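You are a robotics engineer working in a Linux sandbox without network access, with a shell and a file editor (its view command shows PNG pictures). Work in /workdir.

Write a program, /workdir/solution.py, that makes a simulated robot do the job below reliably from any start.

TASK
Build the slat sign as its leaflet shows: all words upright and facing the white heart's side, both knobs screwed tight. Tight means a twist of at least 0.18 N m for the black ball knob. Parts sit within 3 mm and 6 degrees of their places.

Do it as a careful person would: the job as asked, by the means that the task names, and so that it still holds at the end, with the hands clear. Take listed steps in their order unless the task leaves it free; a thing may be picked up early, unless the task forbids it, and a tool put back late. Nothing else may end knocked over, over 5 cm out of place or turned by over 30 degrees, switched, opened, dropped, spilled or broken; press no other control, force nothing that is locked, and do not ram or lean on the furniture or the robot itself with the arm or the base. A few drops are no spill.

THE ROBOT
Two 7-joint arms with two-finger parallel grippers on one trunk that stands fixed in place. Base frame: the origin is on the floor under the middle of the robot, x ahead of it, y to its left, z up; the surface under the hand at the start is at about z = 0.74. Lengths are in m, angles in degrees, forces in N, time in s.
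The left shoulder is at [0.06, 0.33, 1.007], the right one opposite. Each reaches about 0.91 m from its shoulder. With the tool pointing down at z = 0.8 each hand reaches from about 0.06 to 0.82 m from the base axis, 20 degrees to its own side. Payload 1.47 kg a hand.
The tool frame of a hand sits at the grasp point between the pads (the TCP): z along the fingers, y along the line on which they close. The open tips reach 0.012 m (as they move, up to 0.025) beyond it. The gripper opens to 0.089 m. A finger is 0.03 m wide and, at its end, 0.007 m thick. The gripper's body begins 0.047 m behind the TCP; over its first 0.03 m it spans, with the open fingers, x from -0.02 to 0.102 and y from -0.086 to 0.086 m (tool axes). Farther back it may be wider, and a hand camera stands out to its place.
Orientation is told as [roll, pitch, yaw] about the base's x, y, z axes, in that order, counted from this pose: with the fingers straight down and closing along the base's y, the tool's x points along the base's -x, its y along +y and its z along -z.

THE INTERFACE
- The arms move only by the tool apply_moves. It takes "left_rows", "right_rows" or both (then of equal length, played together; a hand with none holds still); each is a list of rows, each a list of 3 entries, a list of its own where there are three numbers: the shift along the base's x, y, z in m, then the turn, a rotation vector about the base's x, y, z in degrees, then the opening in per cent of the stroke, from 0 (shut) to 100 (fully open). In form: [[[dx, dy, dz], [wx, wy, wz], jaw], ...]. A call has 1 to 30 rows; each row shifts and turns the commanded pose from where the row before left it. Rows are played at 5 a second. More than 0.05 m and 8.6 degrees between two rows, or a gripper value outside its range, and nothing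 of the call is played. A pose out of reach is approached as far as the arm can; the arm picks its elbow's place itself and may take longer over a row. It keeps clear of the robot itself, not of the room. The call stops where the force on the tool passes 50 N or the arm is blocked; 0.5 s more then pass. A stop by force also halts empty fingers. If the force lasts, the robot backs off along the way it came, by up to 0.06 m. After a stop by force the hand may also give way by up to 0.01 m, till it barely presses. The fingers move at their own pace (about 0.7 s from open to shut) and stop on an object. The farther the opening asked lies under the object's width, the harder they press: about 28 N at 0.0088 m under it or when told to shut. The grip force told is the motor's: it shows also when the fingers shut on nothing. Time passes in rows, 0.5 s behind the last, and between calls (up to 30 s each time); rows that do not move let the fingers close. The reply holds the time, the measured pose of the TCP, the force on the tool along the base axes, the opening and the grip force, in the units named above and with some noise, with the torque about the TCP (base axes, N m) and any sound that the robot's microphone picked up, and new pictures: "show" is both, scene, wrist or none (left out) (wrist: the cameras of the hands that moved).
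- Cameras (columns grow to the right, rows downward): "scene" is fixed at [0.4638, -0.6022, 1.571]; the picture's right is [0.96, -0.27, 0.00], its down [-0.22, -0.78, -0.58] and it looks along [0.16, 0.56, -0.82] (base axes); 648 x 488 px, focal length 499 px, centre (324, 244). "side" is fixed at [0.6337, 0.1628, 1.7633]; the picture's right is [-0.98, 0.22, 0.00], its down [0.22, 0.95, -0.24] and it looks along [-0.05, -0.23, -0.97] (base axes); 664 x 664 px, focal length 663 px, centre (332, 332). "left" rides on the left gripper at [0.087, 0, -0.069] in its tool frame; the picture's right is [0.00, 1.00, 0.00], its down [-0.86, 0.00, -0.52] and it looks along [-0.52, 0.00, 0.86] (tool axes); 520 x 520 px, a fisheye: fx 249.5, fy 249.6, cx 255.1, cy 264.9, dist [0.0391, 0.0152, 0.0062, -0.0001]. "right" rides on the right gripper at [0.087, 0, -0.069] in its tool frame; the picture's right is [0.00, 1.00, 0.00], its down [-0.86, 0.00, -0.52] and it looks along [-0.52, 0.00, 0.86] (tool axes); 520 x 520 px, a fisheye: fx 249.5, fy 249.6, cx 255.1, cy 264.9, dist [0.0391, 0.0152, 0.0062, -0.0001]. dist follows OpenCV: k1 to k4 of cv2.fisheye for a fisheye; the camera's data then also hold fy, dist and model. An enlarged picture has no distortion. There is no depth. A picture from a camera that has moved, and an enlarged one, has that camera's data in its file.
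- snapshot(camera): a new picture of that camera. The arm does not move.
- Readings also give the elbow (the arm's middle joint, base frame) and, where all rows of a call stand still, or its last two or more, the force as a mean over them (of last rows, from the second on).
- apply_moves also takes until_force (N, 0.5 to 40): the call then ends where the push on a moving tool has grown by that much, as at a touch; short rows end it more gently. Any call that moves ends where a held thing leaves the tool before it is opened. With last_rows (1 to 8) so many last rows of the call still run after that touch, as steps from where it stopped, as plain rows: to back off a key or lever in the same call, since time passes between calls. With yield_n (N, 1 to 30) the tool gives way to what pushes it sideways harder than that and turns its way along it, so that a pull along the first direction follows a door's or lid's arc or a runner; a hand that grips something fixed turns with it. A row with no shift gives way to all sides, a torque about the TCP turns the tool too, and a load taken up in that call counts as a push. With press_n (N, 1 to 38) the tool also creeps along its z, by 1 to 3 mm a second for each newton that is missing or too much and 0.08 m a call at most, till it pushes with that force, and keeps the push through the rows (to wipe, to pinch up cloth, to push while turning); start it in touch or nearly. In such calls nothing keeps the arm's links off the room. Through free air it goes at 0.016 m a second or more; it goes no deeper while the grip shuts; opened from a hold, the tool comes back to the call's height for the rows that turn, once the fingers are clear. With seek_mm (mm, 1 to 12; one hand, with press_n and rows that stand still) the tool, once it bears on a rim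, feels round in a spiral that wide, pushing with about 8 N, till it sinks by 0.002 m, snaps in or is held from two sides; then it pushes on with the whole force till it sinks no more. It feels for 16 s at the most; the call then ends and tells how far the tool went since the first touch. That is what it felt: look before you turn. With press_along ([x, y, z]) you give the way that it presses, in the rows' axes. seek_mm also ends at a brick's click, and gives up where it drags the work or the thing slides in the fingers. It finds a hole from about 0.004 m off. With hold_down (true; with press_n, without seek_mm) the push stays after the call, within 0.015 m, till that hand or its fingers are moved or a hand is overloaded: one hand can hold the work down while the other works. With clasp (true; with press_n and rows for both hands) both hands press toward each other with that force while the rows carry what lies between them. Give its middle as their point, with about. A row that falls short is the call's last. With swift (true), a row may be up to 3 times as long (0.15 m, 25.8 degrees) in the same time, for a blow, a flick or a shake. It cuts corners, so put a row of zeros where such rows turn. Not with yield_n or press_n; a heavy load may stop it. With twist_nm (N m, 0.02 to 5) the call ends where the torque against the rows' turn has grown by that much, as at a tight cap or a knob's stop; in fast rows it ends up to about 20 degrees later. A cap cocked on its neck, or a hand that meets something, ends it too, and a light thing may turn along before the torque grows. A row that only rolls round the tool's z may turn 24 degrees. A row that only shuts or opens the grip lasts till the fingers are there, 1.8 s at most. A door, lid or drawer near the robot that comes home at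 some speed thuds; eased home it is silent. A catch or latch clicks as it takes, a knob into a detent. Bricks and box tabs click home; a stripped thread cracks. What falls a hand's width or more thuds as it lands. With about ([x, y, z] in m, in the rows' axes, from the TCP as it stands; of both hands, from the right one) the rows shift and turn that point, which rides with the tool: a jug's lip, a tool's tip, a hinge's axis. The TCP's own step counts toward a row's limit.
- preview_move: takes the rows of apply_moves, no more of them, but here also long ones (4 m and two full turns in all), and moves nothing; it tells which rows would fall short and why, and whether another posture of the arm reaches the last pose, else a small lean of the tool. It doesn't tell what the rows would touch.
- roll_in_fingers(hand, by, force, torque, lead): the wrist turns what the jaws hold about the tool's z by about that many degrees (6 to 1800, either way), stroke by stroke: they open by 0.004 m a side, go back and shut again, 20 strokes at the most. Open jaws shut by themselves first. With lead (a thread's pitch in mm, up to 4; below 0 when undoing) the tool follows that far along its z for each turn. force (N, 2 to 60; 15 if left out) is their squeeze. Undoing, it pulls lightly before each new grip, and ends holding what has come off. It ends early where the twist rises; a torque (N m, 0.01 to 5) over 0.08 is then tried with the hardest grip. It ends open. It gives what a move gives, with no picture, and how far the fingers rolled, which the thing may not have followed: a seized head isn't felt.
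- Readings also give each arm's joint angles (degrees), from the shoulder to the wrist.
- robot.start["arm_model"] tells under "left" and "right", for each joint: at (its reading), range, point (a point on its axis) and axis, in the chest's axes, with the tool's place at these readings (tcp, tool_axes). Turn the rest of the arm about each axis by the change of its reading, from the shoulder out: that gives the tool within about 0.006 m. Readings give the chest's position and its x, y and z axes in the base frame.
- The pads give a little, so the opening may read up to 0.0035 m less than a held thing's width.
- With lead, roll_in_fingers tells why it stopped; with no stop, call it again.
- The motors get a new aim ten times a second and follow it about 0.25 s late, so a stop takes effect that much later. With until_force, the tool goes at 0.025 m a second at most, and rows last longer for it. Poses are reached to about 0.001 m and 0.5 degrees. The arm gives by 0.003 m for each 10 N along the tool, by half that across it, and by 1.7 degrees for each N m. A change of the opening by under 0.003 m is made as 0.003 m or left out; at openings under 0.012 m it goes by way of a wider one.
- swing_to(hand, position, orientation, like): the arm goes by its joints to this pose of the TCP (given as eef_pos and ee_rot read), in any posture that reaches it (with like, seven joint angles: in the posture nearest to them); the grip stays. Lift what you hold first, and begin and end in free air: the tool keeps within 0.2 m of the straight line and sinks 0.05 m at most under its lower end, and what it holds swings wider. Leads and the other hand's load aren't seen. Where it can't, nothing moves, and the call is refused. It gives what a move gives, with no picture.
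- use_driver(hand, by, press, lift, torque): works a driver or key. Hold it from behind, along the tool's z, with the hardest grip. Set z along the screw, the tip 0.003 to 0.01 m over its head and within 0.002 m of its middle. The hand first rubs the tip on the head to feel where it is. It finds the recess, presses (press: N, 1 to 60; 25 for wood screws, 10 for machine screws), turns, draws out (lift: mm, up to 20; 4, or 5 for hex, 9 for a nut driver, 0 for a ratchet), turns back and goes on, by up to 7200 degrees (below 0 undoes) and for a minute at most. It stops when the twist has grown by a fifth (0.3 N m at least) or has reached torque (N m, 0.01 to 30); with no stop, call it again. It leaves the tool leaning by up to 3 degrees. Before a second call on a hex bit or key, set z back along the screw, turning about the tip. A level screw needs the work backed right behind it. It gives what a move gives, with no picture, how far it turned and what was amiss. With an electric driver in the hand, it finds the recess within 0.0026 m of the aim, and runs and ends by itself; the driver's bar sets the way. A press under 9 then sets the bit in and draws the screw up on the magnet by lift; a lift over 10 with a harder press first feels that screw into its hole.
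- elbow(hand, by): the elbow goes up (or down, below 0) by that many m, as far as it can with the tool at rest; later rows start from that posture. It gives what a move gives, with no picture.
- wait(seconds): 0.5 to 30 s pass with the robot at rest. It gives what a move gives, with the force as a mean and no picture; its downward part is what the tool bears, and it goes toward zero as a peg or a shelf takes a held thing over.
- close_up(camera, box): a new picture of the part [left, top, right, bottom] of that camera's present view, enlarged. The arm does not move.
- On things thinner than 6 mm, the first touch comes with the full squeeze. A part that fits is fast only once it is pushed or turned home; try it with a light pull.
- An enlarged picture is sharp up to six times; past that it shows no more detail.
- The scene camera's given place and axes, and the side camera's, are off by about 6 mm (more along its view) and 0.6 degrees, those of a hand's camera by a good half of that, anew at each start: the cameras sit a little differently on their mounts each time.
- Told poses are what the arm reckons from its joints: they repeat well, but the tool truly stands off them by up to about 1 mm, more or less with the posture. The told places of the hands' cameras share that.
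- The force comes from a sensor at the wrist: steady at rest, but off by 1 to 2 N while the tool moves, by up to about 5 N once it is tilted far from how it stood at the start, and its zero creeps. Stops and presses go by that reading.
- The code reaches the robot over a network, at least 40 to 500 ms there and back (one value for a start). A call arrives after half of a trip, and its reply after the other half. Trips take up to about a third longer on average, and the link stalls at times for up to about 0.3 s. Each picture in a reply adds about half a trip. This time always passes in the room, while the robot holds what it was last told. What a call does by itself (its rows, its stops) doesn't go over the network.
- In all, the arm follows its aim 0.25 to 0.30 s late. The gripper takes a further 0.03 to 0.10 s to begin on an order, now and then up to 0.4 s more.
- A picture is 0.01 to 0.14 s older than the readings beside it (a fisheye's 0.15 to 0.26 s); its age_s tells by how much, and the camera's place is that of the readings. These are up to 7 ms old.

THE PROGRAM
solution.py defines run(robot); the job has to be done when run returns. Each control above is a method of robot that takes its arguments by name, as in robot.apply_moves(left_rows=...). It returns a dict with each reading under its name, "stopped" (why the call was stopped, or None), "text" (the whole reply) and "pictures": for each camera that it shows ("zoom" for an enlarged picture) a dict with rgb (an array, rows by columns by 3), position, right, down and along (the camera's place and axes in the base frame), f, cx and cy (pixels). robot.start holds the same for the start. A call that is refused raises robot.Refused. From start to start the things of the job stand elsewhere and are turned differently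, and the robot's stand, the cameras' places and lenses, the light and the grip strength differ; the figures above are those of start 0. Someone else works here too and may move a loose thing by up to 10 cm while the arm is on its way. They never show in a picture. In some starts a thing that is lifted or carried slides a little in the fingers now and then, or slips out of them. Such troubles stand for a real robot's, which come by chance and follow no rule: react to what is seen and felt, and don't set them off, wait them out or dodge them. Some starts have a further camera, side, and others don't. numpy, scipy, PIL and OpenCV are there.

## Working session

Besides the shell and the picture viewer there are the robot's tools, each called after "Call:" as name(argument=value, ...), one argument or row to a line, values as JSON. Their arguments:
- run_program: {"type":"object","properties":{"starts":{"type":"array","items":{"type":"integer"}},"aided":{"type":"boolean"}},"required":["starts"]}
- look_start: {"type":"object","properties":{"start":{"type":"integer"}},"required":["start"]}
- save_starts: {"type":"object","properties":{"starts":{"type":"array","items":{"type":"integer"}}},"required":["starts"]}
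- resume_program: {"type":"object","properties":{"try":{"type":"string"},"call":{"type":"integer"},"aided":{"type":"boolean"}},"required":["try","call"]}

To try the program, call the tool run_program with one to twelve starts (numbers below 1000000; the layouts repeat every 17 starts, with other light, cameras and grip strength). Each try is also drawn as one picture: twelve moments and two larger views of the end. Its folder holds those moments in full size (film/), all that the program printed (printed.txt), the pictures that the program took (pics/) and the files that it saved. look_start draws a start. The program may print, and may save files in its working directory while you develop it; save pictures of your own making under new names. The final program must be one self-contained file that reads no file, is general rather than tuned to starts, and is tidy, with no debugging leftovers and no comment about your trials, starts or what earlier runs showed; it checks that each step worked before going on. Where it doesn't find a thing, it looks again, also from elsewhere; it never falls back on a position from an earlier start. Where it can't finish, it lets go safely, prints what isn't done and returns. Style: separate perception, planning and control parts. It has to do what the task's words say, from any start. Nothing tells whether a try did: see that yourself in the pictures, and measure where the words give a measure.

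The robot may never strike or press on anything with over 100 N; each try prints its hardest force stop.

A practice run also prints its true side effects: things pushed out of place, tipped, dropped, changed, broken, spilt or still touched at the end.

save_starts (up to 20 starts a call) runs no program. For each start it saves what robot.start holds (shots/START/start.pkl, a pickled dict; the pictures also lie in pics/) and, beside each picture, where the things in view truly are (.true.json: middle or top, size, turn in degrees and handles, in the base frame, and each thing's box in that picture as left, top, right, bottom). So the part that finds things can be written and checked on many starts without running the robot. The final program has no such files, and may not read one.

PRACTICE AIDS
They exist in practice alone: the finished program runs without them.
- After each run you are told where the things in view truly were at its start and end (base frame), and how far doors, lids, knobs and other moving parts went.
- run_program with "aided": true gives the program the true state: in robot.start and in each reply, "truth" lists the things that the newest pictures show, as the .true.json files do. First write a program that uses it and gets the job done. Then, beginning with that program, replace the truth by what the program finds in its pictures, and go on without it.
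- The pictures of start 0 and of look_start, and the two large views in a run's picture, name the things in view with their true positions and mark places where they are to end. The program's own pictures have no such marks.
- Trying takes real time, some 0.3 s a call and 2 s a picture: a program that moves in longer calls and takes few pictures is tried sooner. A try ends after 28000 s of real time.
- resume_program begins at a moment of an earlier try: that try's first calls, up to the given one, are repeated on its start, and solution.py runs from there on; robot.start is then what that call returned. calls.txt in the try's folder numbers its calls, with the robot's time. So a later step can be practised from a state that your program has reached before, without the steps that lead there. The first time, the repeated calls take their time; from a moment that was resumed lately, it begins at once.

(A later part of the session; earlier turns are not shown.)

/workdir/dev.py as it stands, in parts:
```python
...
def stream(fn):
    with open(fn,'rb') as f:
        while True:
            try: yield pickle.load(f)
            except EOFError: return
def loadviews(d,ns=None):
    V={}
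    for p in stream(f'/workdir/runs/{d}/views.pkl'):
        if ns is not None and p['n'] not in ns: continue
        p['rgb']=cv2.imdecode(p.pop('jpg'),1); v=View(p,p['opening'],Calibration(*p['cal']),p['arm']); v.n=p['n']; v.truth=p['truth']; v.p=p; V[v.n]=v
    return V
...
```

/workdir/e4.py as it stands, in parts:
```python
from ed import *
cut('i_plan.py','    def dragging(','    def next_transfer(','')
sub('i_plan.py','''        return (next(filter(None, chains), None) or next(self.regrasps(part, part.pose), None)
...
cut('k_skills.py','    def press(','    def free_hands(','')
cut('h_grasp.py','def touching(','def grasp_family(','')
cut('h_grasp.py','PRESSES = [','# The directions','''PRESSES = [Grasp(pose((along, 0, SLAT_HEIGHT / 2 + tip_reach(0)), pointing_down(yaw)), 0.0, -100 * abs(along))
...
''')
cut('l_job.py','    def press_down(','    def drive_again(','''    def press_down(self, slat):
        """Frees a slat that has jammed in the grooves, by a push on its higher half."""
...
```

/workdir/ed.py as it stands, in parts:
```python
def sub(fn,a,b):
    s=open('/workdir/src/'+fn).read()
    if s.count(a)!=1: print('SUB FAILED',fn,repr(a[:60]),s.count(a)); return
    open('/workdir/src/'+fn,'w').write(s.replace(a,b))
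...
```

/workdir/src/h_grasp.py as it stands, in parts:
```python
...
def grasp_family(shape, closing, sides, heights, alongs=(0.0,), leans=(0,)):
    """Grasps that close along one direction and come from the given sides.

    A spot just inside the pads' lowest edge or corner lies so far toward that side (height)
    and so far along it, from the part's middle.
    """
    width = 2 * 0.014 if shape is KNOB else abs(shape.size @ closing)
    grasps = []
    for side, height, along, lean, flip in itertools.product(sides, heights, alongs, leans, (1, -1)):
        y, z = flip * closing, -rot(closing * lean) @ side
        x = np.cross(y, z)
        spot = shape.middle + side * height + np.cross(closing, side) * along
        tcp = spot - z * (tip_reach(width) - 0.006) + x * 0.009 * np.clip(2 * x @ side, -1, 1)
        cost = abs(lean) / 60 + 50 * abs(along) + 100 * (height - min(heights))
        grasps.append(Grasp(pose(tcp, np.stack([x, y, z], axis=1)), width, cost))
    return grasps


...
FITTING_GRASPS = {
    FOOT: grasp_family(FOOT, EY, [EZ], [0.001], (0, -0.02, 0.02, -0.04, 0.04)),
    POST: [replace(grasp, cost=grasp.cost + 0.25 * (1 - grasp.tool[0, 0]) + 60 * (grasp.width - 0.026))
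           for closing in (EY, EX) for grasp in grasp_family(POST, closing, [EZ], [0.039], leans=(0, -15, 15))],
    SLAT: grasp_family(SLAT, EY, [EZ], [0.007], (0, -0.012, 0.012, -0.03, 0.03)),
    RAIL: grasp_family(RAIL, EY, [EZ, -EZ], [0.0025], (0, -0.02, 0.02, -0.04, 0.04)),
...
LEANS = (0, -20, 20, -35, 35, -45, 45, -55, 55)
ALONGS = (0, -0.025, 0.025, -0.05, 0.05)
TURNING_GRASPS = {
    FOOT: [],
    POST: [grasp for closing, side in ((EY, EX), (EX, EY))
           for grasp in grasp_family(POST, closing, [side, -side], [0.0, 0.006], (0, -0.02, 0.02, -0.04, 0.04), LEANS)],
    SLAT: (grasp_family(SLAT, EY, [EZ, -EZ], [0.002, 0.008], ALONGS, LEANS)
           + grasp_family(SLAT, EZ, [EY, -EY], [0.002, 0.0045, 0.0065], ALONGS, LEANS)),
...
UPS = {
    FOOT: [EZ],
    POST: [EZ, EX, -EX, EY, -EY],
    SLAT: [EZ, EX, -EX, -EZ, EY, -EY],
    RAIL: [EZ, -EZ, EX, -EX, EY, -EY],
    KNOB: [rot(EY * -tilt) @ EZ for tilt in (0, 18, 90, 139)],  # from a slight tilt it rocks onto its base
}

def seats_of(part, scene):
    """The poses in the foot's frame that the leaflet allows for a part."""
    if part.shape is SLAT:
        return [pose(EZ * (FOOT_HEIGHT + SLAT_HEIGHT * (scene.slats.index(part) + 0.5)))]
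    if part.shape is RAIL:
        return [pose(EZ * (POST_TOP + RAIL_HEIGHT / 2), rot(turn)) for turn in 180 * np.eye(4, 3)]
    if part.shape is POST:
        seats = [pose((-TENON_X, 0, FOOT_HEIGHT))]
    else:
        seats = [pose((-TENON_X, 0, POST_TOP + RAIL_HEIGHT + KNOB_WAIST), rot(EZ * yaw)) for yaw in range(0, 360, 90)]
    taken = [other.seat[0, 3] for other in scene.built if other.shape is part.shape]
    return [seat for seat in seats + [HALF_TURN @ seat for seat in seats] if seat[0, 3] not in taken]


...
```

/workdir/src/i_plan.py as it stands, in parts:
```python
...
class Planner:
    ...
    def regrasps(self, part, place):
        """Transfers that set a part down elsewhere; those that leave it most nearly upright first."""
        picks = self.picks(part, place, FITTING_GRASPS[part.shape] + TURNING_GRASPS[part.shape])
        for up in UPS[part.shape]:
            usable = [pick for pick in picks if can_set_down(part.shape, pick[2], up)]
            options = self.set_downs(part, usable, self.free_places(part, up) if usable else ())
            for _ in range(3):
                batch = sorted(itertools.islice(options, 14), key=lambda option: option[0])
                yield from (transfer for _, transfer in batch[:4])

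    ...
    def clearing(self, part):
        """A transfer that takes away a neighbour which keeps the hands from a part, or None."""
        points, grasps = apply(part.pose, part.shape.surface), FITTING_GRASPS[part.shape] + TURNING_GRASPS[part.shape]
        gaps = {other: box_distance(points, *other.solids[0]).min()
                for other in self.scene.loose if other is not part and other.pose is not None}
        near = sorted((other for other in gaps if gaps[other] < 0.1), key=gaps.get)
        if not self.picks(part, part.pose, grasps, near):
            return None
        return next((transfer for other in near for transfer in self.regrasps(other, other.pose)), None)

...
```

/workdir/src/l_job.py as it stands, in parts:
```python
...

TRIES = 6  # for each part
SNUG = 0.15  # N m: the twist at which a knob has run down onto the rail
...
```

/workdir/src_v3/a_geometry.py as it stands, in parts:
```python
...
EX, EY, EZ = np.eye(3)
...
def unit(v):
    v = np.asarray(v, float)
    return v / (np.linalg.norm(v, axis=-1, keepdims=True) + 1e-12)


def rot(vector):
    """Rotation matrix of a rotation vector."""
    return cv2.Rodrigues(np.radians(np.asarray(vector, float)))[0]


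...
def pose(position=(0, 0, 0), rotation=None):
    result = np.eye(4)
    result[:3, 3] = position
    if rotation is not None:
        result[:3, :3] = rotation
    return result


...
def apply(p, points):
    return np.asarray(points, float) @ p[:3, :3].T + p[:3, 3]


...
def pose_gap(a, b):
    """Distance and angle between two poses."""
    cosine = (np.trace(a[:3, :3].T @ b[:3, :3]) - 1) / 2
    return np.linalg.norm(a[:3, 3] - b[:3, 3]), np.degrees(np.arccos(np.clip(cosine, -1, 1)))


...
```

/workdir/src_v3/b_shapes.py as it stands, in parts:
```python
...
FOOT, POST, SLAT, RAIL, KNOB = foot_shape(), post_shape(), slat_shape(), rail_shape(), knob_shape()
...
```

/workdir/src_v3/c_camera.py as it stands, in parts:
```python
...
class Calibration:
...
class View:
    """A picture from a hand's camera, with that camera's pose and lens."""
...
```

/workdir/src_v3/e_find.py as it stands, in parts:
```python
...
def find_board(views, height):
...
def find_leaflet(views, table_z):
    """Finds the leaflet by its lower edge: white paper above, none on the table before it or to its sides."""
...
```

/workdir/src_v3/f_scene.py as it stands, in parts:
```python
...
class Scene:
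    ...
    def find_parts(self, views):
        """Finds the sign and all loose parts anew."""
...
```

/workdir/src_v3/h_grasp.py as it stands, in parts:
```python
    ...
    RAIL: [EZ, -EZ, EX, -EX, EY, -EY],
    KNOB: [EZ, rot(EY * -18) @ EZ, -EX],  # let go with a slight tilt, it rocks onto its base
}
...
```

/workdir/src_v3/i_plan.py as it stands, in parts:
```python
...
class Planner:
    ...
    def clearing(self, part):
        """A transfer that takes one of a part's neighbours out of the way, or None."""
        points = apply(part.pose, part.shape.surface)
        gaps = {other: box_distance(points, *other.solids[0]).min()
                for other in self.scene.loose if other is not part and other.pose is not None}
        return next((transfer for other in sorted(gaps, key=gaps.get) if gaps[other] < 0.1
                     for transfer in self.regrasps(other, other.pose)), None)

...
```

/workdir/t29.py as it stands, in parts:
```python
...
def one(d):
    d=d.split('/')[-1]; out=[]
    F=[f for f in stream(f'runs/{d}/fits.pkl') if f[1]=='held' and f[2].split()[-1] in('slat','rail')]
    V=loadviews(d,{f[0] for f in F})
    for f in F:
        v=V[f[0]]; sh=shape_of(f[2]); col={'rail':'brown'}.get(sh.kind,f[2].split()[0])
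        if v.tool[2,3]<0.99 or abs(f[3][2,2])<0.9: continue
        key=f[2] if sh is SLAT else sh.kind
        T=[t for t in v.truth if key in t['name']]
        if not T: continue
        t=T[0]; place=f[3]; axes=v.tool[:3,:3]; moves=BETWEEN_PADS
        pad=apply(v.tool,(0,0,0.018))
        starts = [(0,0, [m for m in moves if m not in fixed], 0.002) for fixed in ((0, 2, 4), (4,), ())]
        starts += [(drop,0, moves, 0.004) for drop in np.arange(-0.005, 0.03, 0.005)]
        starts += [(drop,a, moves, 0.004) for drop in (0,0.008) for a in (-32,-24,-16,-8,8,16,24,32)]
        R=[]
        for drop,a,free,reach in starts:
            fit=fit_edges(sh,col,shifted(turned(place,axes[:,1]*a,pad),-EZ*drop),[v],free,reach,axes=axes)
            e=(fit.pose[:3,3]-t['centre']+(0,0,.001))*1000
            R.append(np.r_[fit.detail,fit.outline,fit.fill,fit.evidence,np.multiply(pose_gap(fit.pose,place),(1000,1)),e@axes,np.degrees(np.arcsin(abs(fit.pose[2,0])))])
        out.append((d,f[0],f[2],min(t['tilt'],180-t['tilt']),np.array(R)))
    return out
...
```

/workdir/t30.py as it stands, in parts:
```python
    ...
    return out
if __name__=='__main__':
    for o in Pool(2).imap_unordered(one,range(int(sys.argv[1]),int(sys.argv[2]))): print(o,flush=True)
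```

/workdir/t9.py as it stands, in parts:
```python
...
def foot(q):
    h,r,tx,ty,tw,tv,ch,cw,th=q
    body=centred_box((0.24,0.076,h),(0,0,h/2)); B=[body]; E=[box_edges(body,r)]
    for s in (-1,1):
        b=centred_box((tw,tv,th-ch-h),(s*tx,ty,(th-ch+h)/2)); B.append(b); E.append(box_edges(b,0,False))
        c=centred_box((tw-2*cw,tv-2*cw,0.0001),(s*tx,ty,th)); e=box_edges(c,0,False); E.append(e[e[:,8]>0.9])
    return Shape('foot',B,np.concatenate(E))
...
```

View /workdir/v/a.png

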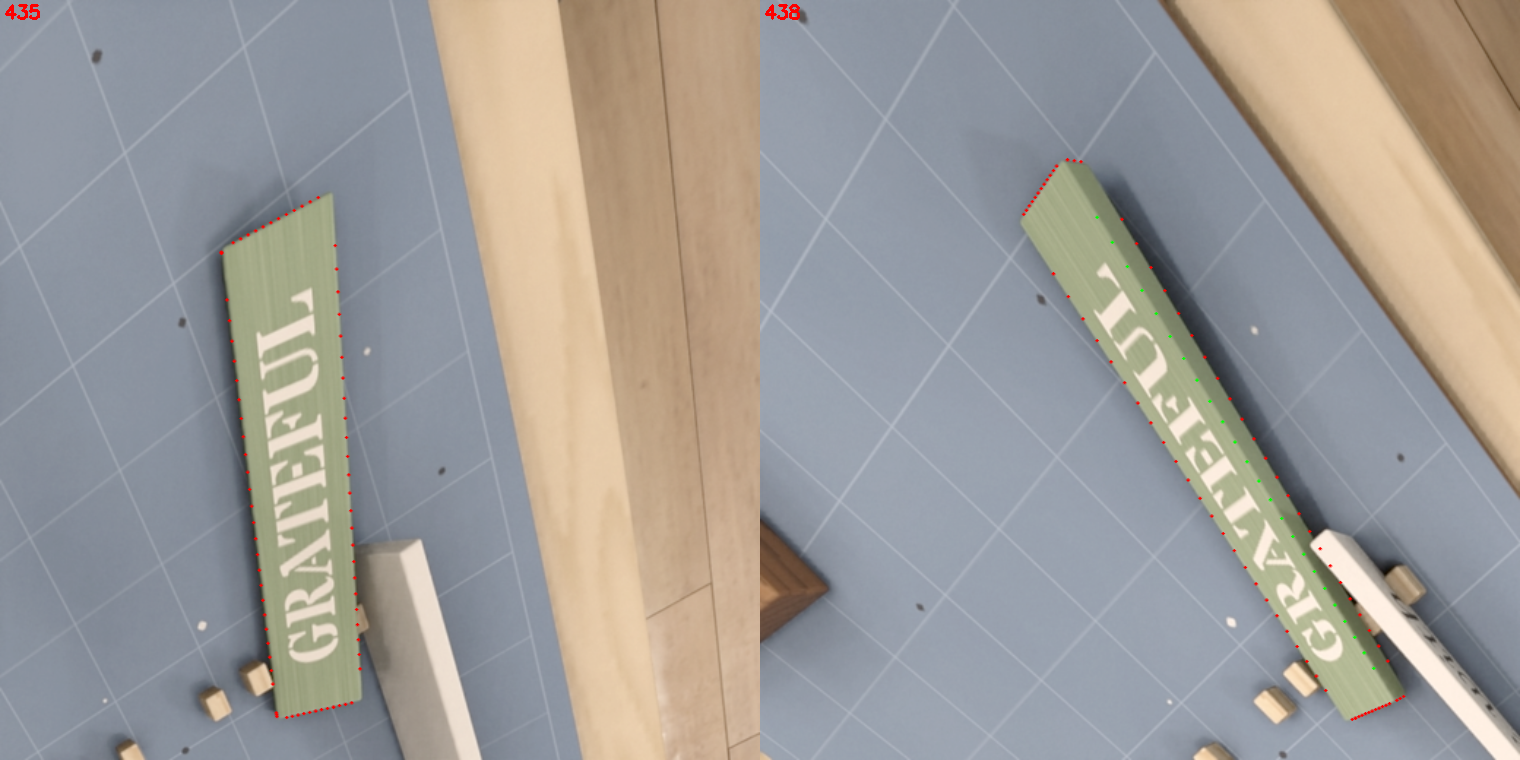

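```bash
cd /workdir && cat > e5.py <<'EOF'
from ed import *
sub('h_grasp.py','abs(shape.size @ closing)','shape.size @ np.abs(closing)')
sub('h_grasp.py','''    KNOB: [rot(EY * -tilt) @ EZ for tilt in (0, 18, 90, 139)],  # from a slight tilt it rocks onto its base''',
'''    KNOB: [EZ, rot(EY * -18) @ EZ, -EX],  # let go with a slight tilt, it rocks onto its base''')
sub('h_grasp.py','''def seats_of(''','''def plain_grasps(shape):
    return FITTING_GRASPS[shape] + TURNING_GRASPS[shape]


def edge_grasps(shape, place):
    """Grasps that close level on a long part's edges, however it is rolled."""
    length = np.eye(3)[shape.size.argmax()]
    closing = np.cross(place[2, :3], length)
    if shape is KNOB or np.linalg.norm(closing) < 0.5:
        return []
    return grasp_family(shape, unit(closing), [unit(np.cross(length, closing))], [-0.004, -0.001, 0.002], ALONGS, LEANS[:3])


def seats_of(''')
sub('i_plan.py','''        picks = self.picks(part, place, FITTING_GRASPS[part.shape] + TURNING_GRASPS[part.shape])
        for up in UPS[part.shape]:
''','''        picks, ups = self.picks(part, place, plain_grasps(part.shape)), UPS[part.shape]
        if not picks:
            picks, ups = self.picks(part, place, edge_grasps(part.shape, place)), []
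        for up in ups + [place[2, :3]] * all(up @ place[2, :3] < 0.99 for up in ups):
''')
sub('i_plan.py','''        points, grasps = apply(part.pose, part.shape.surface), FITTING_GRASPS[part.shape] + TURNING_GRASPS[part.shape]
''','''        points = apply(part.pose, part.shape.surface)
''')
sub('i_plan.py','''part.pose, grasps, near)''','''part.pose, plain_grasps(part.shape), near)''')
sub('l_job.py','TRIES = 6','TRIES = 10')
EOF
python3 e5.py; cat > t32.py <<'EOF'
from dev import *
import io,contextlib,re
from multiprocessing import Pool
def surveys(d):
    F=list(stream(f'runs/{d}/fits.pkl')); return sorted({f[0] for f in F if f[1]=='found'}),F
def setup(d,n):
    ns,F=surveys(d); P=[p for p in stream(f'runs/{d}/views.pkl')]
    cal={p['cam']:p['cal'] for p in P if p['n']>38}
    def views(n):
        V=[]
        for p in [p for p in P if 2<p['n']<=n and p.get('model')=='fisheye'][-20:]:
            p=dict(p); p['rgb']=cv2.imdecode(p['jpg'],1); V.append(View(p,p['opening'],Calibration(*cal[p['cam']]),p['arm']))
        return V
    if len(cal)<2: return None,None
    V=views(ns[0]); S=Scene(); S.leaflet,S.board=find_leaflet(V,.739),find_board(V,.748)
    for f in F:
        if f[0]<n:
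            p=[p for p in S.parts if p.name==f[2]][0]; p.pose=f[4]
            if f[1]=='seat' and p.seat is None: p.seat=min(seats_of(p,S),key=lambda s:pose_gap(S.foot.pose@s,p.pose)[0])
    return S,(V if n==ns[0] else views(n))
def one(a):
    d,n=a; S,V=setup(d,n); s=io.StringIO(); t0=time.time()
    if S is None: return f'{d} skipped'
    with contextlib.redirect_stdout(s): S.find_parts(V)
    L=[re.sub(r'\s+',' ',l)[10:] for l in s.getvalue().split('\n') if 'NONE' in l or re.search(r' o0\.[0-6]| f0\.[0-5]',l)]
    return f'{d} #{n} {time.time()-t0:.0f}s '+' || '.join(L)
if __name__=='__main__':
    A=[]
    for a in sys.argv[1:]:
        if ':' in a: A.append((a.split(':')[0],int(a.split(':')[1])))
        else: A+=[(d[5:],n) for d in sorted(glob.glob('runs/'+a)) for n in surveys(d[5:])[0]]
    for o in Pool(2).imap(one,A): print(o,flush=True)
EOF
python3 t32.py 021_start102 017_start64:38 017_start70:38 021_start115:38; grep -h "found.*knob" runs/017_start70/out.txt | cut -c1-150
```

```text
021_start102 #38 54s 
021_start102 #116 44s second post [589.3 469.1 760.1] y-118.4 T99.7 o0.56 d0.35 f0.64 
021_start102 #148 39s 
017_start64 #38 42s 
017_start70 #38 48s 
021_start115 #38 43s 
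  found #38 first knob [ 567.9 -323.7  762.5] y0.0 T0.0 ch 0.0mm 0.0deg o0.99 d0.75 f1.00 | err [ 0.9 -0.7 -1.5] yaw -84.0 tilt 0
  found #38 second knob [ 149.3 -448.9  746.3] y0.0 T0.0  o0.36 d0.24 f0.96 | err [-339.7  -63.9  -17.7] yaw -22.0 tilt 0
  found #448 second knob [ 489.2 -385.2  762.5] y0.0 T0.0 ch 0.0mm 0.0deg o0.99 d0.74 f1.00 | err [ 0.2 -0.2 -1.5] yaw -22.0 tilt 0
```

```bash
cd /workdir && ls && wc -l src/*.py && cat mk.sh
```

```text
__pycache__
c.sh
cal.pkl
cal1.py
chk.py
dev.py
e1.py
e2.py
e3.py
e4.py
e5.py
ed.py
f.sh
found.pkl
found0.pkl
found1.pkl
g.py
held.pkl
match.pkl
mk.sh
mont.py
o0.txt
o1.txt
pics
runs
s.py
s.sh
shots
solution.py
src
src_v1
src_v2
src_v3
start0
t1.py
t10.py
t11.py
t12.py
t13.py
t14.py
t15.py
t16.py
t17.py
t18.py
t19.py
t2.py
t20.py
t21.py
t22.py
t23.py
t24.py
t25.py
t26.py
t27.py
t28.py
t29.py
t3.py
t30.py
t31.py
t32.py
t4.py
t5.py
t6.py
t7.py
t8.py
t9.py
trace.py
v
vf.py
vh.py
words.pkl
x1.py
x10.py
x2.py
x3.py
x4.py
x5.py
x6.py
x7.py
x8.py
x9.py
xlib.py
   100 src/a_geometry.py
   212 src/b_shapes.py
   209 src/c_camera.py
   134 src/d_fit.py
   166 src/e_find.py
   162 src/e_orient.py
   118 src/f_scene.py
    66 src/g_arm.py
   116 src/h_grasp.py
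   260 src/i_plan.py
   129 src/j_rig.py
   173 src/k_skills.py
   226 src/l_job.py
  2071 total
#!/bin/bash
cd /workdir; cat src/*.py trace.py $1 > solution.py; python3 -m py_compile solution.py
```

```bash
cd /workdir && cat src/a_geometry.py src/b_shapes.py src/c_camera.py
```

```text
"""Builds the slat sign: two posts on the foot, four slats, the top rail, two knobs.

The file has five parts: geometry, the parts' shapes, perception, planning and control.
Lengths are in m and angles in degrees; a pose is a 4 x 4 matrix in the base frame.
"""
import functools
import itertools
from dataclasses import dataclass, field, replace

import cv2
import numpy as np
from scipy import ndimage
from scipy.optimize import least_squares
from scipy.spatial.transform import Rotation


class Setback(Exception):
    """A step didn't work out; the text says what is amiss."""


# ======================================================================================
# Geometry
# ======================================================================================

EX, EY, EZ = np.eye(3)
TOOL_DOWN = np.diag([-1.0, 1.0, -1.0])
HANDS = ("left", "right")
SIDE = {"left": 1.0, "right": -1.0}
OTHER = {"left": "right", "right": "left"}


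def unit(v):
    v = np.asarray(v, float)
    return v / (np.linalg.norm(v, axis=-1, keepdims=True) + 1e-12)


def rot(vector):
    """Rotation matrix of a rotation vector."""
    return cv2.Rodrigues(np.radians(np.asarray(vector, float)))[0]


def rotvec(matrix):
    return Rotation.from_matrix(matrix[:3, :3]).as_rotvec(degrees=True)


def pose(position=(0, 0, 0), rotation=None):
    result = np.eye(4)
    result[:3, 3] = position
    if rotation is not None:
        result[:3, :3] = rotation
    return result


HALF_TURN = pose(rotation=np.diag([-1.0, -1.0, 1.0]))


def inverse(p):
    return pose(-p[:3, :3].T @ p[:3, 3], p[:3, :3].T)


def apply(p, points):
    return np.asarray(points, float) @ p[:3, :3].T + p[:3, 3]


def shifted(p, shift):
    return pose(p[:3, 3] + shift, p[:3, :3])


def turned(p, vector, about):
    """The pose p, turned by a rotation vector about a point."""
    r = rot(vector)
    return pose(about + r @ (p[:3, 3] - about), r @ p[:3, :3])


def axes_zx(z, x):
    """Axes with this z and an x as near to the given one as can be."""
    z = unit(z)
    x = unit(x - z * (z @ x))
    return np.stack([x, np.cross(z, x), z], axis=1)


def angle_between(a, b):
    return float(np.degrees(np.arccos(np.clip(unit(a) @ unit(b), -1, 1))))


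def heading(v):
    return float(np.degrees(np.arctan2(v[1], v[0])))


def pose_gap(a, b):
    """Distance and angle between two poses."""
    cosine = (np.trace(a[:3, :3].T @ b[:3, :3]) - 1) / 2
    return np.linalg.norm(a[:3, 3] - b[:3, 3]), np.degrees(np.arccos(np.clip(cosine, -1, 1)))


def pointing_down(yaw, lean=0.0):
    """Tool axes with the fingers down; a lean above 0 raises the camera's side."""
    return rot(EZ * yaw) @ TOOL_DOWN @ rot(EY * lean)


# ======================================================================================
# Shapes of the parts and of the hand
# ======================================================================================

BOARD_THICKNESS = 0.009
TENON_X = 0.095  # from the foot's middle; the studs and the rail's holes are as far apart
FOOT_HEIGHT = 0.022
TENON_HEIGHT = 0.022
POST_HEIGHT = 0.13
POST_TOP = FOOT_HEIGHT + POST_HEIGHT
STUD_HEIGHT = 0.024
SLAT_HEIGHT = 0.032
RAIL_HEIGHT = 0.014
KNOB_WAIST = 0.0143  # the height of a knob's middle over its base


@dataclass(eq=False)
class Shape:
    """A part in its own frame.

    Each row of edges is a spot on an edge: its place, the normals of the two faces that
    meet there, the radius by which it is rounded, whether it shows as a crease when both
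    faces are seen, and whether it is on the part's outside. A round part has no edges.
    """
    kind: str
    boxes: list
    edges: np.ndarray = None
    surface: np.ndarray = None  # points all over it

    def __post_init__(self):
        self.middle, self.size = np.mean(self.boxes[0], axis=0), np.ptp(self.boxes[0], axis=0)
        self.corners = np.concatenate([box_corners(box) for box in self.boxes])
        if self.surface is None:
            self.surface = np.concatenate([box_surface(*box, 0.012) for box in self.boxes])


@dataclass(eq=False)
class Part:
    name: str
    shape: Shape
    colour: str
    pose: np.ndarray = None  # None while it isn't known
    seat: np.ndarray = None  # its place in the foot's frame, once it is built in

    @property
    def middle(self):
        return apply(self.pose, self.shape.middle)

    @property
    def solids(self):
        return [(self.pose, box) for box in self.shape.boxes]


def edge_spots(start, end, normal_a, normal_b, radius=0.0, crease=True, outer=True):
    count = int(np.clip(np.linalg.norm(np.subtract(end, start)) / 0.00237, 3, 24))
    share = 0.06 + 0.88 * (np.arange(count)[:, None] + 0.5) / count
    rest = np.r_[unit(normal_a), unit(normal_b), radius, crease, outer]
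    return np.c_[(1 - share) * start + share * end, np.tile(rest, (count, 1))]


def prism_edges(outline, bottom, top, radius=0.0, outer=True):
    """Edges of an upright prism with a counter-clockwise outline."""
    points = np.c_[outline, np.zeros(len(outline))]
    normals = unit(np.cross(np.roll(points, -1, axis=0) - points, EZ))
    rows = []
    for k, (a, b) in enumerate(zip(points, np.roll(points, -1, axis=0))):
        rows.append(edge_spots(a + EZ * top, b + EZ * top, normals[k], EZ, radius, outer=outer))
        rows.append(edge_spots(a + EZ * bottom, b + EZ * bottom, normals[k], -EZ, radius, outer=outer))
        if np.cross(normals[k - 1], normals[k])[2] > 0:
            rows.append(edge_spots(a + EZ * bottom, a + EZ * top, normals[k - 1], normals[k], radius, outer=outer))
    return np.concatenate(rows)


def box_edges(box, radius=0.0, outer=True):
    (x0, y0, z0), (x1, y1, z1) = np.add(box, [[radius], [-radius]])
    return prism_edges([(x0, y0), (x1, y0), (x1, y1), (x0, y1)], z0, z1, radius, outer)


def hole_edges(middle, radius, facing):
    spokes = [rot(EZ * angle) @ EX for angle in range(0, 360, 15)]
    return np.array([np.r_[middle + spoke * radius, facing, -spoke, 0, True, False] for spoke in spokes])


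def lathe_edges(profile, outer=True):
    """Edges of a convex turned body with a flat base; they show only as its outline."""
    points = np.array([(r, 0, z) for r, z in profile])
    normals = [-EZ] + [unit(np.cross(EY, b - a)) for a, b in zip(points, points[1:])] + [EZ]
    rims = np.array([np.r_[p, a, b, 0, False, outer] for p, a, b in zip(points, normals, normals[1:]) if p[0] > 0.001])
    flanks = np.concatenate([edge_spots(a, b, rot(EZ * -5) @ n, rot(EZ * 5) @ n, 0, False, outer)
                             for a, b, n in zip(points, points[1:], normals[1:])])
    rows = np.r_[rims, flanks]
    return np.concatenate([np.c_[(rows[:, :9].reshape(-1, 3) @ rot(EZ * angle).T).reshape(-1, 9), rows[:, 9:]]
                           for angle in range(0, 360, 10)])


def centred_box(size, middle=(0, 0, 0)):
    return np.array([np.subtract(middle, np.divide(size, 2)), np.add(middle, np.divide(size, 2))])


def box_corners(box):
    return np.array(list(itertools.product(*np.transpose(box))))


def box_surface(low, high, step):
    """Points that cover the faces of a box."""
    ticks = [np.linspace(a, b, int(np.ceil((b - a) / step)) + 1) for a, b in zip(low, high)]
    points = np.stack(np.meshgrid(*ticks, indexing="ij"), axis=-1).reshape(-1, 3)
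    return points[np.any(np.isclose(points, low) | np.isclose(points, high), axis=1)]


def box_distance(points, place, box):
    """How far the points are outside a placed box; below 0 inside it."""
    excess = np.abs((points - apply(place, np.mean(box, axis=0))) @ place[:3, :3]) - np.ptp(box, axis=0) / 2
    return np.linalg.norm(np.maximum(excess, 0), axis=-1) + np.minimum(excess.max(axis=-1), 0)


def foot_shape():
    """The origin is under the middle; the heart is on the side of -y."""
    body = centred_box((0.24, 0.076, FOOT_HEIGHT), EZ * FOOT_HEIGHT / 2)
    tenons = [centred_box((0.012, 0.012, 0.02), (s * TENON_X, 0, FOOT_HEIGHT + 0.01)) for s in (-1, 1)]
    edges = [box_edges(body, 0.0017)] + [box_edges(tenon, outer=False) for tenon in tenons]
    return Shape("foot", [body] + tenons, np.concatenate(edges))


def post_shape():
    """The origin is under the middle; the groove faces +x."""
    half = [(0.009, 0.005), (0.016, 0.005), (0.016, 0.013), (-0.016, 0.013)]
    outline = [(x, -y) for x, y in half[::-1]] + half
    top = POST_HEIGHT + STUD_HEIGHT
    stud = lathe_edges(((0.003, POST_HEIGHT), (0.003, top - 0.001), (0.0022, top)), outer=False)
    boxes = [centred_box((0.032, 0.026, POST_HEIGHT), EZ * POST_HEIGHT / 2),
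             centred_box((0.0042, 0.0042, STUD_HEIGHT), EZ * (top - STUD_HEIGHT / 2))]
    return Shape("post", boxes, np.r_[prism_edges(outline, 0, POST_HEIGHT), stud])


def slat_shape():
    """The word is on the side of -y and upright when z is up."""
    body = centred_box((0.171, 0.009, SLAT_HEIGHT))
    return Shape("slat", [body], box_edges(body, 0.0008))


def rail_shape():
    body = centred_box((0.24, 0.034, RAIL_HEIGHT))
    holes = [hole_edges(EX * s * TENON_X + up * RAIL_HEIGHT / 2, 0.0035, up) for s in (-1, 1) for up in (EZ, -EZ)]
    return Shape("rail", [body], np.concatenate([box_edges(body)] + holes))


def knob_shape():
    """The hole faces -z."""
    heights, radii = (-KNOB_WAIST, -0.0123, -0.0054, 0.0058, KNOB_WAIST), (0.00995, 0.00995, 0.01385, 0.0137, 0.0063)
    z = np.interp(np.linspace(0, 4, 25), range(5), heights)
    profile = np.c_[np.interp(z, heights, radii), 0 * z, z]
    surface = np.concatenate([profile @ rot(EZ * angle) for angle in range(0, 360, 5)])
    return Shape("knob", [centred_box((0.027, 0.027, 2 * KNOB_WAIST))], surface=surface)


def board_shape():
    """The origin is in the middle of the top; the pegs of the slat rack are on the side of +y."""
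    body = centred_box((0.34, 0.68, BOARD_THICKNESS), -EZ * BOARD_THICKNESS / 2)
    pegs = [centred_box((0.008, 0.012, 0.012), (-0.105 + 0.06 * slot + aside, y, 0.006))
            for slot in range(4) for aside in (-0.0095, 0.0095) for y in (0.185, 0.305)]
    return Shape("board", [body] + pegs, box_edges(body))


def leaflet_shape():
    """The origin is in the middle of the lower edge; the print faces -x."""
    sheet = centred_box((0.002, 0.42, 0.3), (0.001, 0, 0.151))
    return Shape("leaflet", [sheet], box_edges(sheet))


FOOT, POST, SLAT, RAIL, KNOB = foot_shape(), post_shape(), slat_shape(), rail_shape(), knob_shape()
BOARD, LEAFLET = board_shape(), leaflet_shape()
LEAFLET_LEAN = 30.0
EASEL = np.array([(0, -0.21, -0.1), (0.15, 0.21, 0.305)])  # the leaflet with the space behind it
BENCH = np.array([(-0.22, -0.7, -0.1), (0.7, 0.7, -BOARD_THICKNESS)])  # in the board's frame


def tip_reach(opening):
    """How far the fingertips reach beyond the TCP at an opening."""
    return float(np.interp(opening, [0.0, 0.028, 0.053, 0.07, 0.089], [0.0248, 0.0238, 0.0207, 0.0173, 0.012]))


def finger_boxes(opening):
    half, tip = opening / 2, tip_reach(opening)
    knuckle = np.interp(opening, [0.0, 0.028, 0.089], [0.055, 0.068, 0.087])
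    boxes = [((-0.015, half, tip - 0.015), (0.015, half + 0.009, tip)),
             ((-0.015, half, tip - 0.04), (0.015, half + 0.013, tip - 0.015)),
             ((-0.015, half, tip - 0.06), (0.015, half + 0.028, tip - 0.036)),
             ((-0.013, 0.012, -0.09), (0.013, knuckle, tip - 0.05))]
    return [np.sort(np.multiply(box, (1, side, 1)), axis=0) for box in boxes for side in (-1, 1)]


STROKE = 0.089
ARM_RADIUS = 0.065
PALM = np.array([(-0.028, -0.054, -0.12), (0.028, 0.054, -0.047)])
HAND_BOXES = np.array([PALM,
                       [(-0.045, -0.054, -0.25), (0.045, 0.054, -0.12)],  # wrist
                       [(-0.058, -0.03, -0.122), (-0.028, 0.03, -0.081)],  # the gripper's drive
                       [(0.028, -0.012, -0.13), (0.09, 0.012, -0.085)],  # the camera's strut
                       [(0.074, -0.024, -0.105), (0.108, 0.024, -0.067)]])  # camera


@dataclass
class Load:
    """A part in a hand."""
    hand: str
    part: Part
    pose: np.ndarray  # in the tool's frame
    width: float
    seat: np.ndarray = None  # the seat that it is being lowered into


# ======================================================================================
# Perception: cameras and their calibration
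# ======================================================================================

NOMINAL_TABLE_Z = 0.74
AREA = np.array([[0.12, -0.72], [0.9, 0.62]])  # the patch of the table that is searched
CAMERA_MOUNT = pose((0.0868, 0, -0.0692), [[0, -0.85583, -0.51726], [1, 0, 0], [0, -0.51726, 0.85583]])
BOARD_RGB = np.array([108.0, 126.0, 155.0])  # pictures are balanced so that the board has this colour


@dataclass
class Calibration:
    mount: np.ndarray = field(default_factory=CAMERA_MOUNT.copy)  # the camera's told pose on the tool
    shift: np.ndarray = field(default_factory=lambda: np.zeros(3))  # of its told places from the tool's
    offset: np.ndarray = field(default_factory=pose)  # of its true pose from the told one
    gains: np.ndarray = field(default_factory=lambda: np.ones(3))  # that balance its colours


def ramp(x, zero, one):
    return np.clip((x - zero) / (one - zero), 0, 1)


class View:
    """A picture from a hand's camera, with that camera's pose and lens."""

    def __init__(self, picture, opening, calibration, arm_points=()):
        self.rgb = np.ascontiguousarray(picture["rgb"], dtype=np.uint8)
        axes = np.stack([picture["right"], picture["down"], picture["along"]], axis=1)
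        self.told = pose(picture["position"], Rotation.from_matrix(axes).as_matrix())
        self.opening, self.arm_points = opening, arm_points
        self.focal = np.array([picture["f"], picture.get("fy", picture["f"])], float)
        self.centre = np.array([picture["cx"], picture["cy"]], float) - 0.5
        self.bend = np.array(picture["dist"], float) if picture.get("model") == "fisheye" else None
        self.calibrate(calibration)

    def calibrate(self, calibration):
        told = shifted(self.told, -calibration.shift)
        self.pose, self.tool = told @ calibration.offset, told @ inverse(calibration.mount)
        self.gains = calibration.gains
        self._colours = None
        self.clear = np.ones(self.rgb.shape[:2], np.uint8)  # 0 where the scene doesn't show
        if self.bend is not None:
            rows, columns = np.indices(self.clear.shape)
            self.clear[np.hypot(columns - self.centre[0], rows - self.centre[1]) > 1.14 * self.focal[0]] = 0
        hand = [apply(self.tool, box_surface(low - 0.0005, high + 0.0005, 0.01))
                for low, high in finger_boxes(self.opening) + [PALM]]
        ball = ARM_RADIUS * unit(box_surface(-np.ones(3), np.ones(3), 0.7))
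        for points in hand + [point + ball for point in self.arm_points]:
            self.cover(points)

    def cover(self, points):
        """Marks what the hull of these points hides."""
        local = apply(inverse(self.pose), points)
        pixels = np.clip(self.pixels_of(local[local[:, 2] > 0.01]), -30000, 30000)
        if len(pixels):
            cv2.fillConvexPoly(self.clear, cv2.convexHull(pixels.astype(np.int32)), 0)

    def colour(self, name):
        """A map, 0 to 255, of how well each pixel fits a colour."""
        if self._colours is None:
            smooth = cv2.GaussianBlur(self.rgb.astype(np.float32), (0, 0), 1.0 if self.bend is None else 0.5)
            red, green, blue = cv2.split(smooth * self.gains.astype(np.float32) + 4)
            u, v = np.log(red / green), np.log(blue / green)
            glare = ramp(smooth.min(axis=2), 240, 250)
            maps = {"brown": ramp(u, 0.15, 0.23) * ramp(v, 0.05, -0.05) * ramp(green, 165, 140),
                    "green": ramp(u, -0.01, -0.07) * ramp(v, -0.02, -0.09) * (1 - glare),
                    "white": np.maximum(glare, ramp(np.hypot(u - 0.01, v), 0.13, 0.07) * ramp(green, 60, 85)),
                    "black": ramp(blue, 90, 72) * ramp(abs(v - u - 0.1), 0.3, 0.19) * ramp(np.maximum(u, v), -0.1, -0.04),
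                    "blue": ramp(v - u, 0.16, 0.26) * ramp(blue, 60, 85)}
            self._colours = {key: (share * 255).astype(np.uint8) for key, share in maps.items()}
        return self._colours[name]

    @property
    def position(self):
        return self.pose[:3, 3]

    def _bent(self, angle):
        return angle * np.polyval(np.r_[self.bend[::-1], 1.0], angle ** 2)

    def pixels_of(self, local):
        """Pixels of points that are given in the camera's own axes."""
        if self.bend is None:
            return local[..., :2] / np.maximum(local[..., 2:], 1e-4) * self.focal + self.centre
        radius = np.linalg.norm(local[..., :2], axis=-1, keepdims=True) + 1e-9
        return local[..., :2] / radius * self._bent(np.arctan2(radius, local[..., 2:])) * self.focal + self.centre

    def project(self, points):
        return self.pixels_of((points - self.position) @ self.pose[:3, :3])

    def rays(self, pixels):
        """Unit directions of pixels, in the camera's own axes."""
        flat = (pixels - self.centre) / self.focal
        if self.bend is None:
            return unit(np.concatenate([flat, np.ones_like(flat[..., :1])], axis=-1))
        radius = np.linalg.norm(flat, axis=-1, keepdims=True) + 1e-9
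        table = np.linspace(0, 1.5, 1500)
        angle = np.interp(radius, self._bent(table), table)
        return np.concatenate([flat / radius * np.sin(angle), np.cos(angle)], axis=-1)

    def sample(self, image, points):
        """Values of an image of this view's size where the points show."""
        return read_pixels(image, self.project(points))

    def sees(self, points):
        return self.sample(self.clear, points) > 0


def read_pixels(image, pixels):
    """Bilinear values at an array of pixels; 0 outside the image."""
    flat = np.clip(pixels.reshape(-1, 2), -9, 9999).astype(np.float32)
    count = len(flat)
    flat = np.concatenate([flat, np.zeros((512 - count % 512, 2), np.float32)]).reshape(-1, 512, 2)
    values = cv2.remap(image, flat, None, cv2.INTER_LINEAR)
    return values.reshape((-1,) + image.shape[2:])[:count].reshape(pixels.shape[:-1] + image.shape[2:])


def level_grid(z, step):
    """Points of a level plane; the first index runs along x, the second along y."""
    x, y = np.meshgrid(*(np.arange(low, high, step) for low, high in AREA.T), indexing="ij")
    return np.stack([x, y, np.full_like(x, z)], axis=-1)


def matched_rays(views, board_z):
    """Follows spots on the board from view to view. Gives view numbers (n, 2) and rays (n, 2, 3)."""
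    step = 0.0012
    grid = level_grid(board_z, step)
    prints, masks = [], []
    for view in views:
        pixels = view.project(grid)
        steep = np.linalg.norm((grid - view.position)[..., :2], axis=-1) < 1.3 * (view.position[2] - board_z)
        blue = (read_pixels(view.colour("blue") * view.clear, pixels) > 100) & steep
        mask = ndimage.binary_erosion(ndimage.binary_closing(blue, iterations=2), iterations=3).astype(np.float32)
        grey = np.log(read_pixels(view.rgb.astype(np.float32).mean(axis=2), pixels) + 4) * mask
        fine, coarse = (cv2.GaussianBlur(grey, (0, 0), s) / (cv2.GaussianBlur(mask, (0, 0), s) + 1e-6) for s in (1, 4))
        prints.append((128 + 127 * np.tanh(20 * (fine - coarse)) * mask).astype(np.uint8))
        masks.append((cv2.blur(mask, (21, 21)) > 0.9).astype(np.uint8))
    numbers, rays = [], []
    for i, j in itertools.combinations(range(len(views)), 2):
        spots = cv2.goodFeaturesToTrack(prints[i], 80, 0.01, 12, mask=masks[i] & masks[j], blockSize=9)
        if spots is None:
            continue
        found, good, _ = cv2.calcOpticalFlowPyrLK(prints[i], prints[j], spots, None, winSize=(25, 25), maxLevel=2)
        cells = np.concatenate([spots, found], axis=1)[good[:, 0] > 0]
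        places = grid[0, 0] + step * (cells[..., 1:] * EX + cells[..., :1] * EY)
        numbers += [(i, j)] * len(places)
        rays.append(np.stack([apply(inverse(views[k].pose), places[:, n]) for n, k in enumerate((i, j))], axis=1))
    if len(numbers) < 50:
        raise Setback("the project board isn't in sight")
    return np.array(numbers), np.concatenate(rays)


def find_fingers(views):
    """Where the point between the open fingers is in the camera's axes, from close-ups of them."""
    rows = []
    for side in (-1, 1):
        inner, outer = (side * (views[0].opening / 2 + depth) for depth in (0.0003, 0.0073))
        rows += [edge_spots([-0.0145, inner, -0.022], [-0.0145, inner, 0.008], -EX, -side * EY),
                 edge_spots([-0.011, inner, 0.0115], [0.011, inner, 0.0115], EZ, -side * EY),
                 edge_spots([0.015, outer, -0.006], [0.015, outer, 0.009], EX, side * EY)]
    fingers = Shape("fingers", [centred_box((0.005, views[0].opening - 0.02, 0.005))], np.concatenate(rows))
    for view in views:
        view.clear[:] = 1
    found = fit_edges(fingers, "black", views[0].tool, views, SHIFT, reach=0.008).pose
    return apply(inverse(views[0].pose), found[:3, 3])


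def told_mount(views, tools):
    """The camera's told pose on the tool, and by how much its told places stand off the tool's."""
    slopes = np.concatenate([np.c_[tool[:3, :3], EX, EY] for tool in tools])
    gaps = np.concatenate([view.told[:3, 3] - tool[:3, 3] for view, tool in zip(views, tools)])
    answer = np.linalg.lstsq(slopes, gaps, rcond=None)[0]
    turn = Rotation.from_matrix([tool[:3, :3].T @ view.told[:3, :3] for view, tool in zip(views, tools)]).mean()
    return pose(answer[:3], turn.as_matrix()), np.r_[answer[3:], 0]


def calibrate(views, tools, finger_views):
    """Calibrates a hand's camera from its views of the board and of its own fingers.

    Gives the calibration and the board's height.
    """
    pixels = np.concatenate([view.rgb[view.clear > 0][::7] for view in views]).astype(float)
    gains = BOARD_RGB / np.median(pixels[(pixels[:, 2] > 1.18 * pixels[:, 0]) & (pixels[:, 2] > 100)], axis=0)
    mount, shift = told_mount(views, tools)
    fingers = find_fingers(finger_views)

    def offset(p):
        """The unknowns: three turns in 0.1 degrees, then two shifts of the fingers and the board's height in mm."""
        turn = rot(p[:3] / 10)
        return pose(apply(inverse(mount), (p[3] / 1000, p[4] / 1000, 0)) - turn @ fingers, turn)

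    def gaps_on_board(p, numbers, rays):
        poses = (np.array([view.told for view in views]) @ offset(p))[numbers]
        origins, lines = poses[..., :3, 3], np.einsum("nkij,nkj->nki", poses[..., :3, :3], rays)
        hits = origins + lines * ((p[5] / 1000 - origins[..., 2]) / lines[..., 2])[..., None]
        return np.r_[(hits[:, 0, :2] - hits[:, 1, :2]).ravel() * 1000, p[:5] * 0.2]

    unknowns = np.r_[np.zeros(5), 1000 * (NOMINAL_TABLE_Z + BOARD_THICKNESS)]
    for view in views:
        view.calibrate(Calibration(mount, shift, offset(unknowns), gains))
    matches = matched_rays(views, unknowns[5] / 1000)
    for spread in (2.0, 0.4):
        unknowns = least_squares(gaps_on_board, unknowns, args=matches, loss="cauchy", f_scale=spread).x
    print("calibration", np.round(unknowns, 1), len(matches[0]), np.median(np.abs(gaps_on_board(unknowns, *matches))).round(2))  #DEV
    calibration = Calibration(mount, shift, offset(unknowns), gains)
    for view in views:
        view.calibrate(calibration)
    return calibration, unknowns[5] / 1000
```

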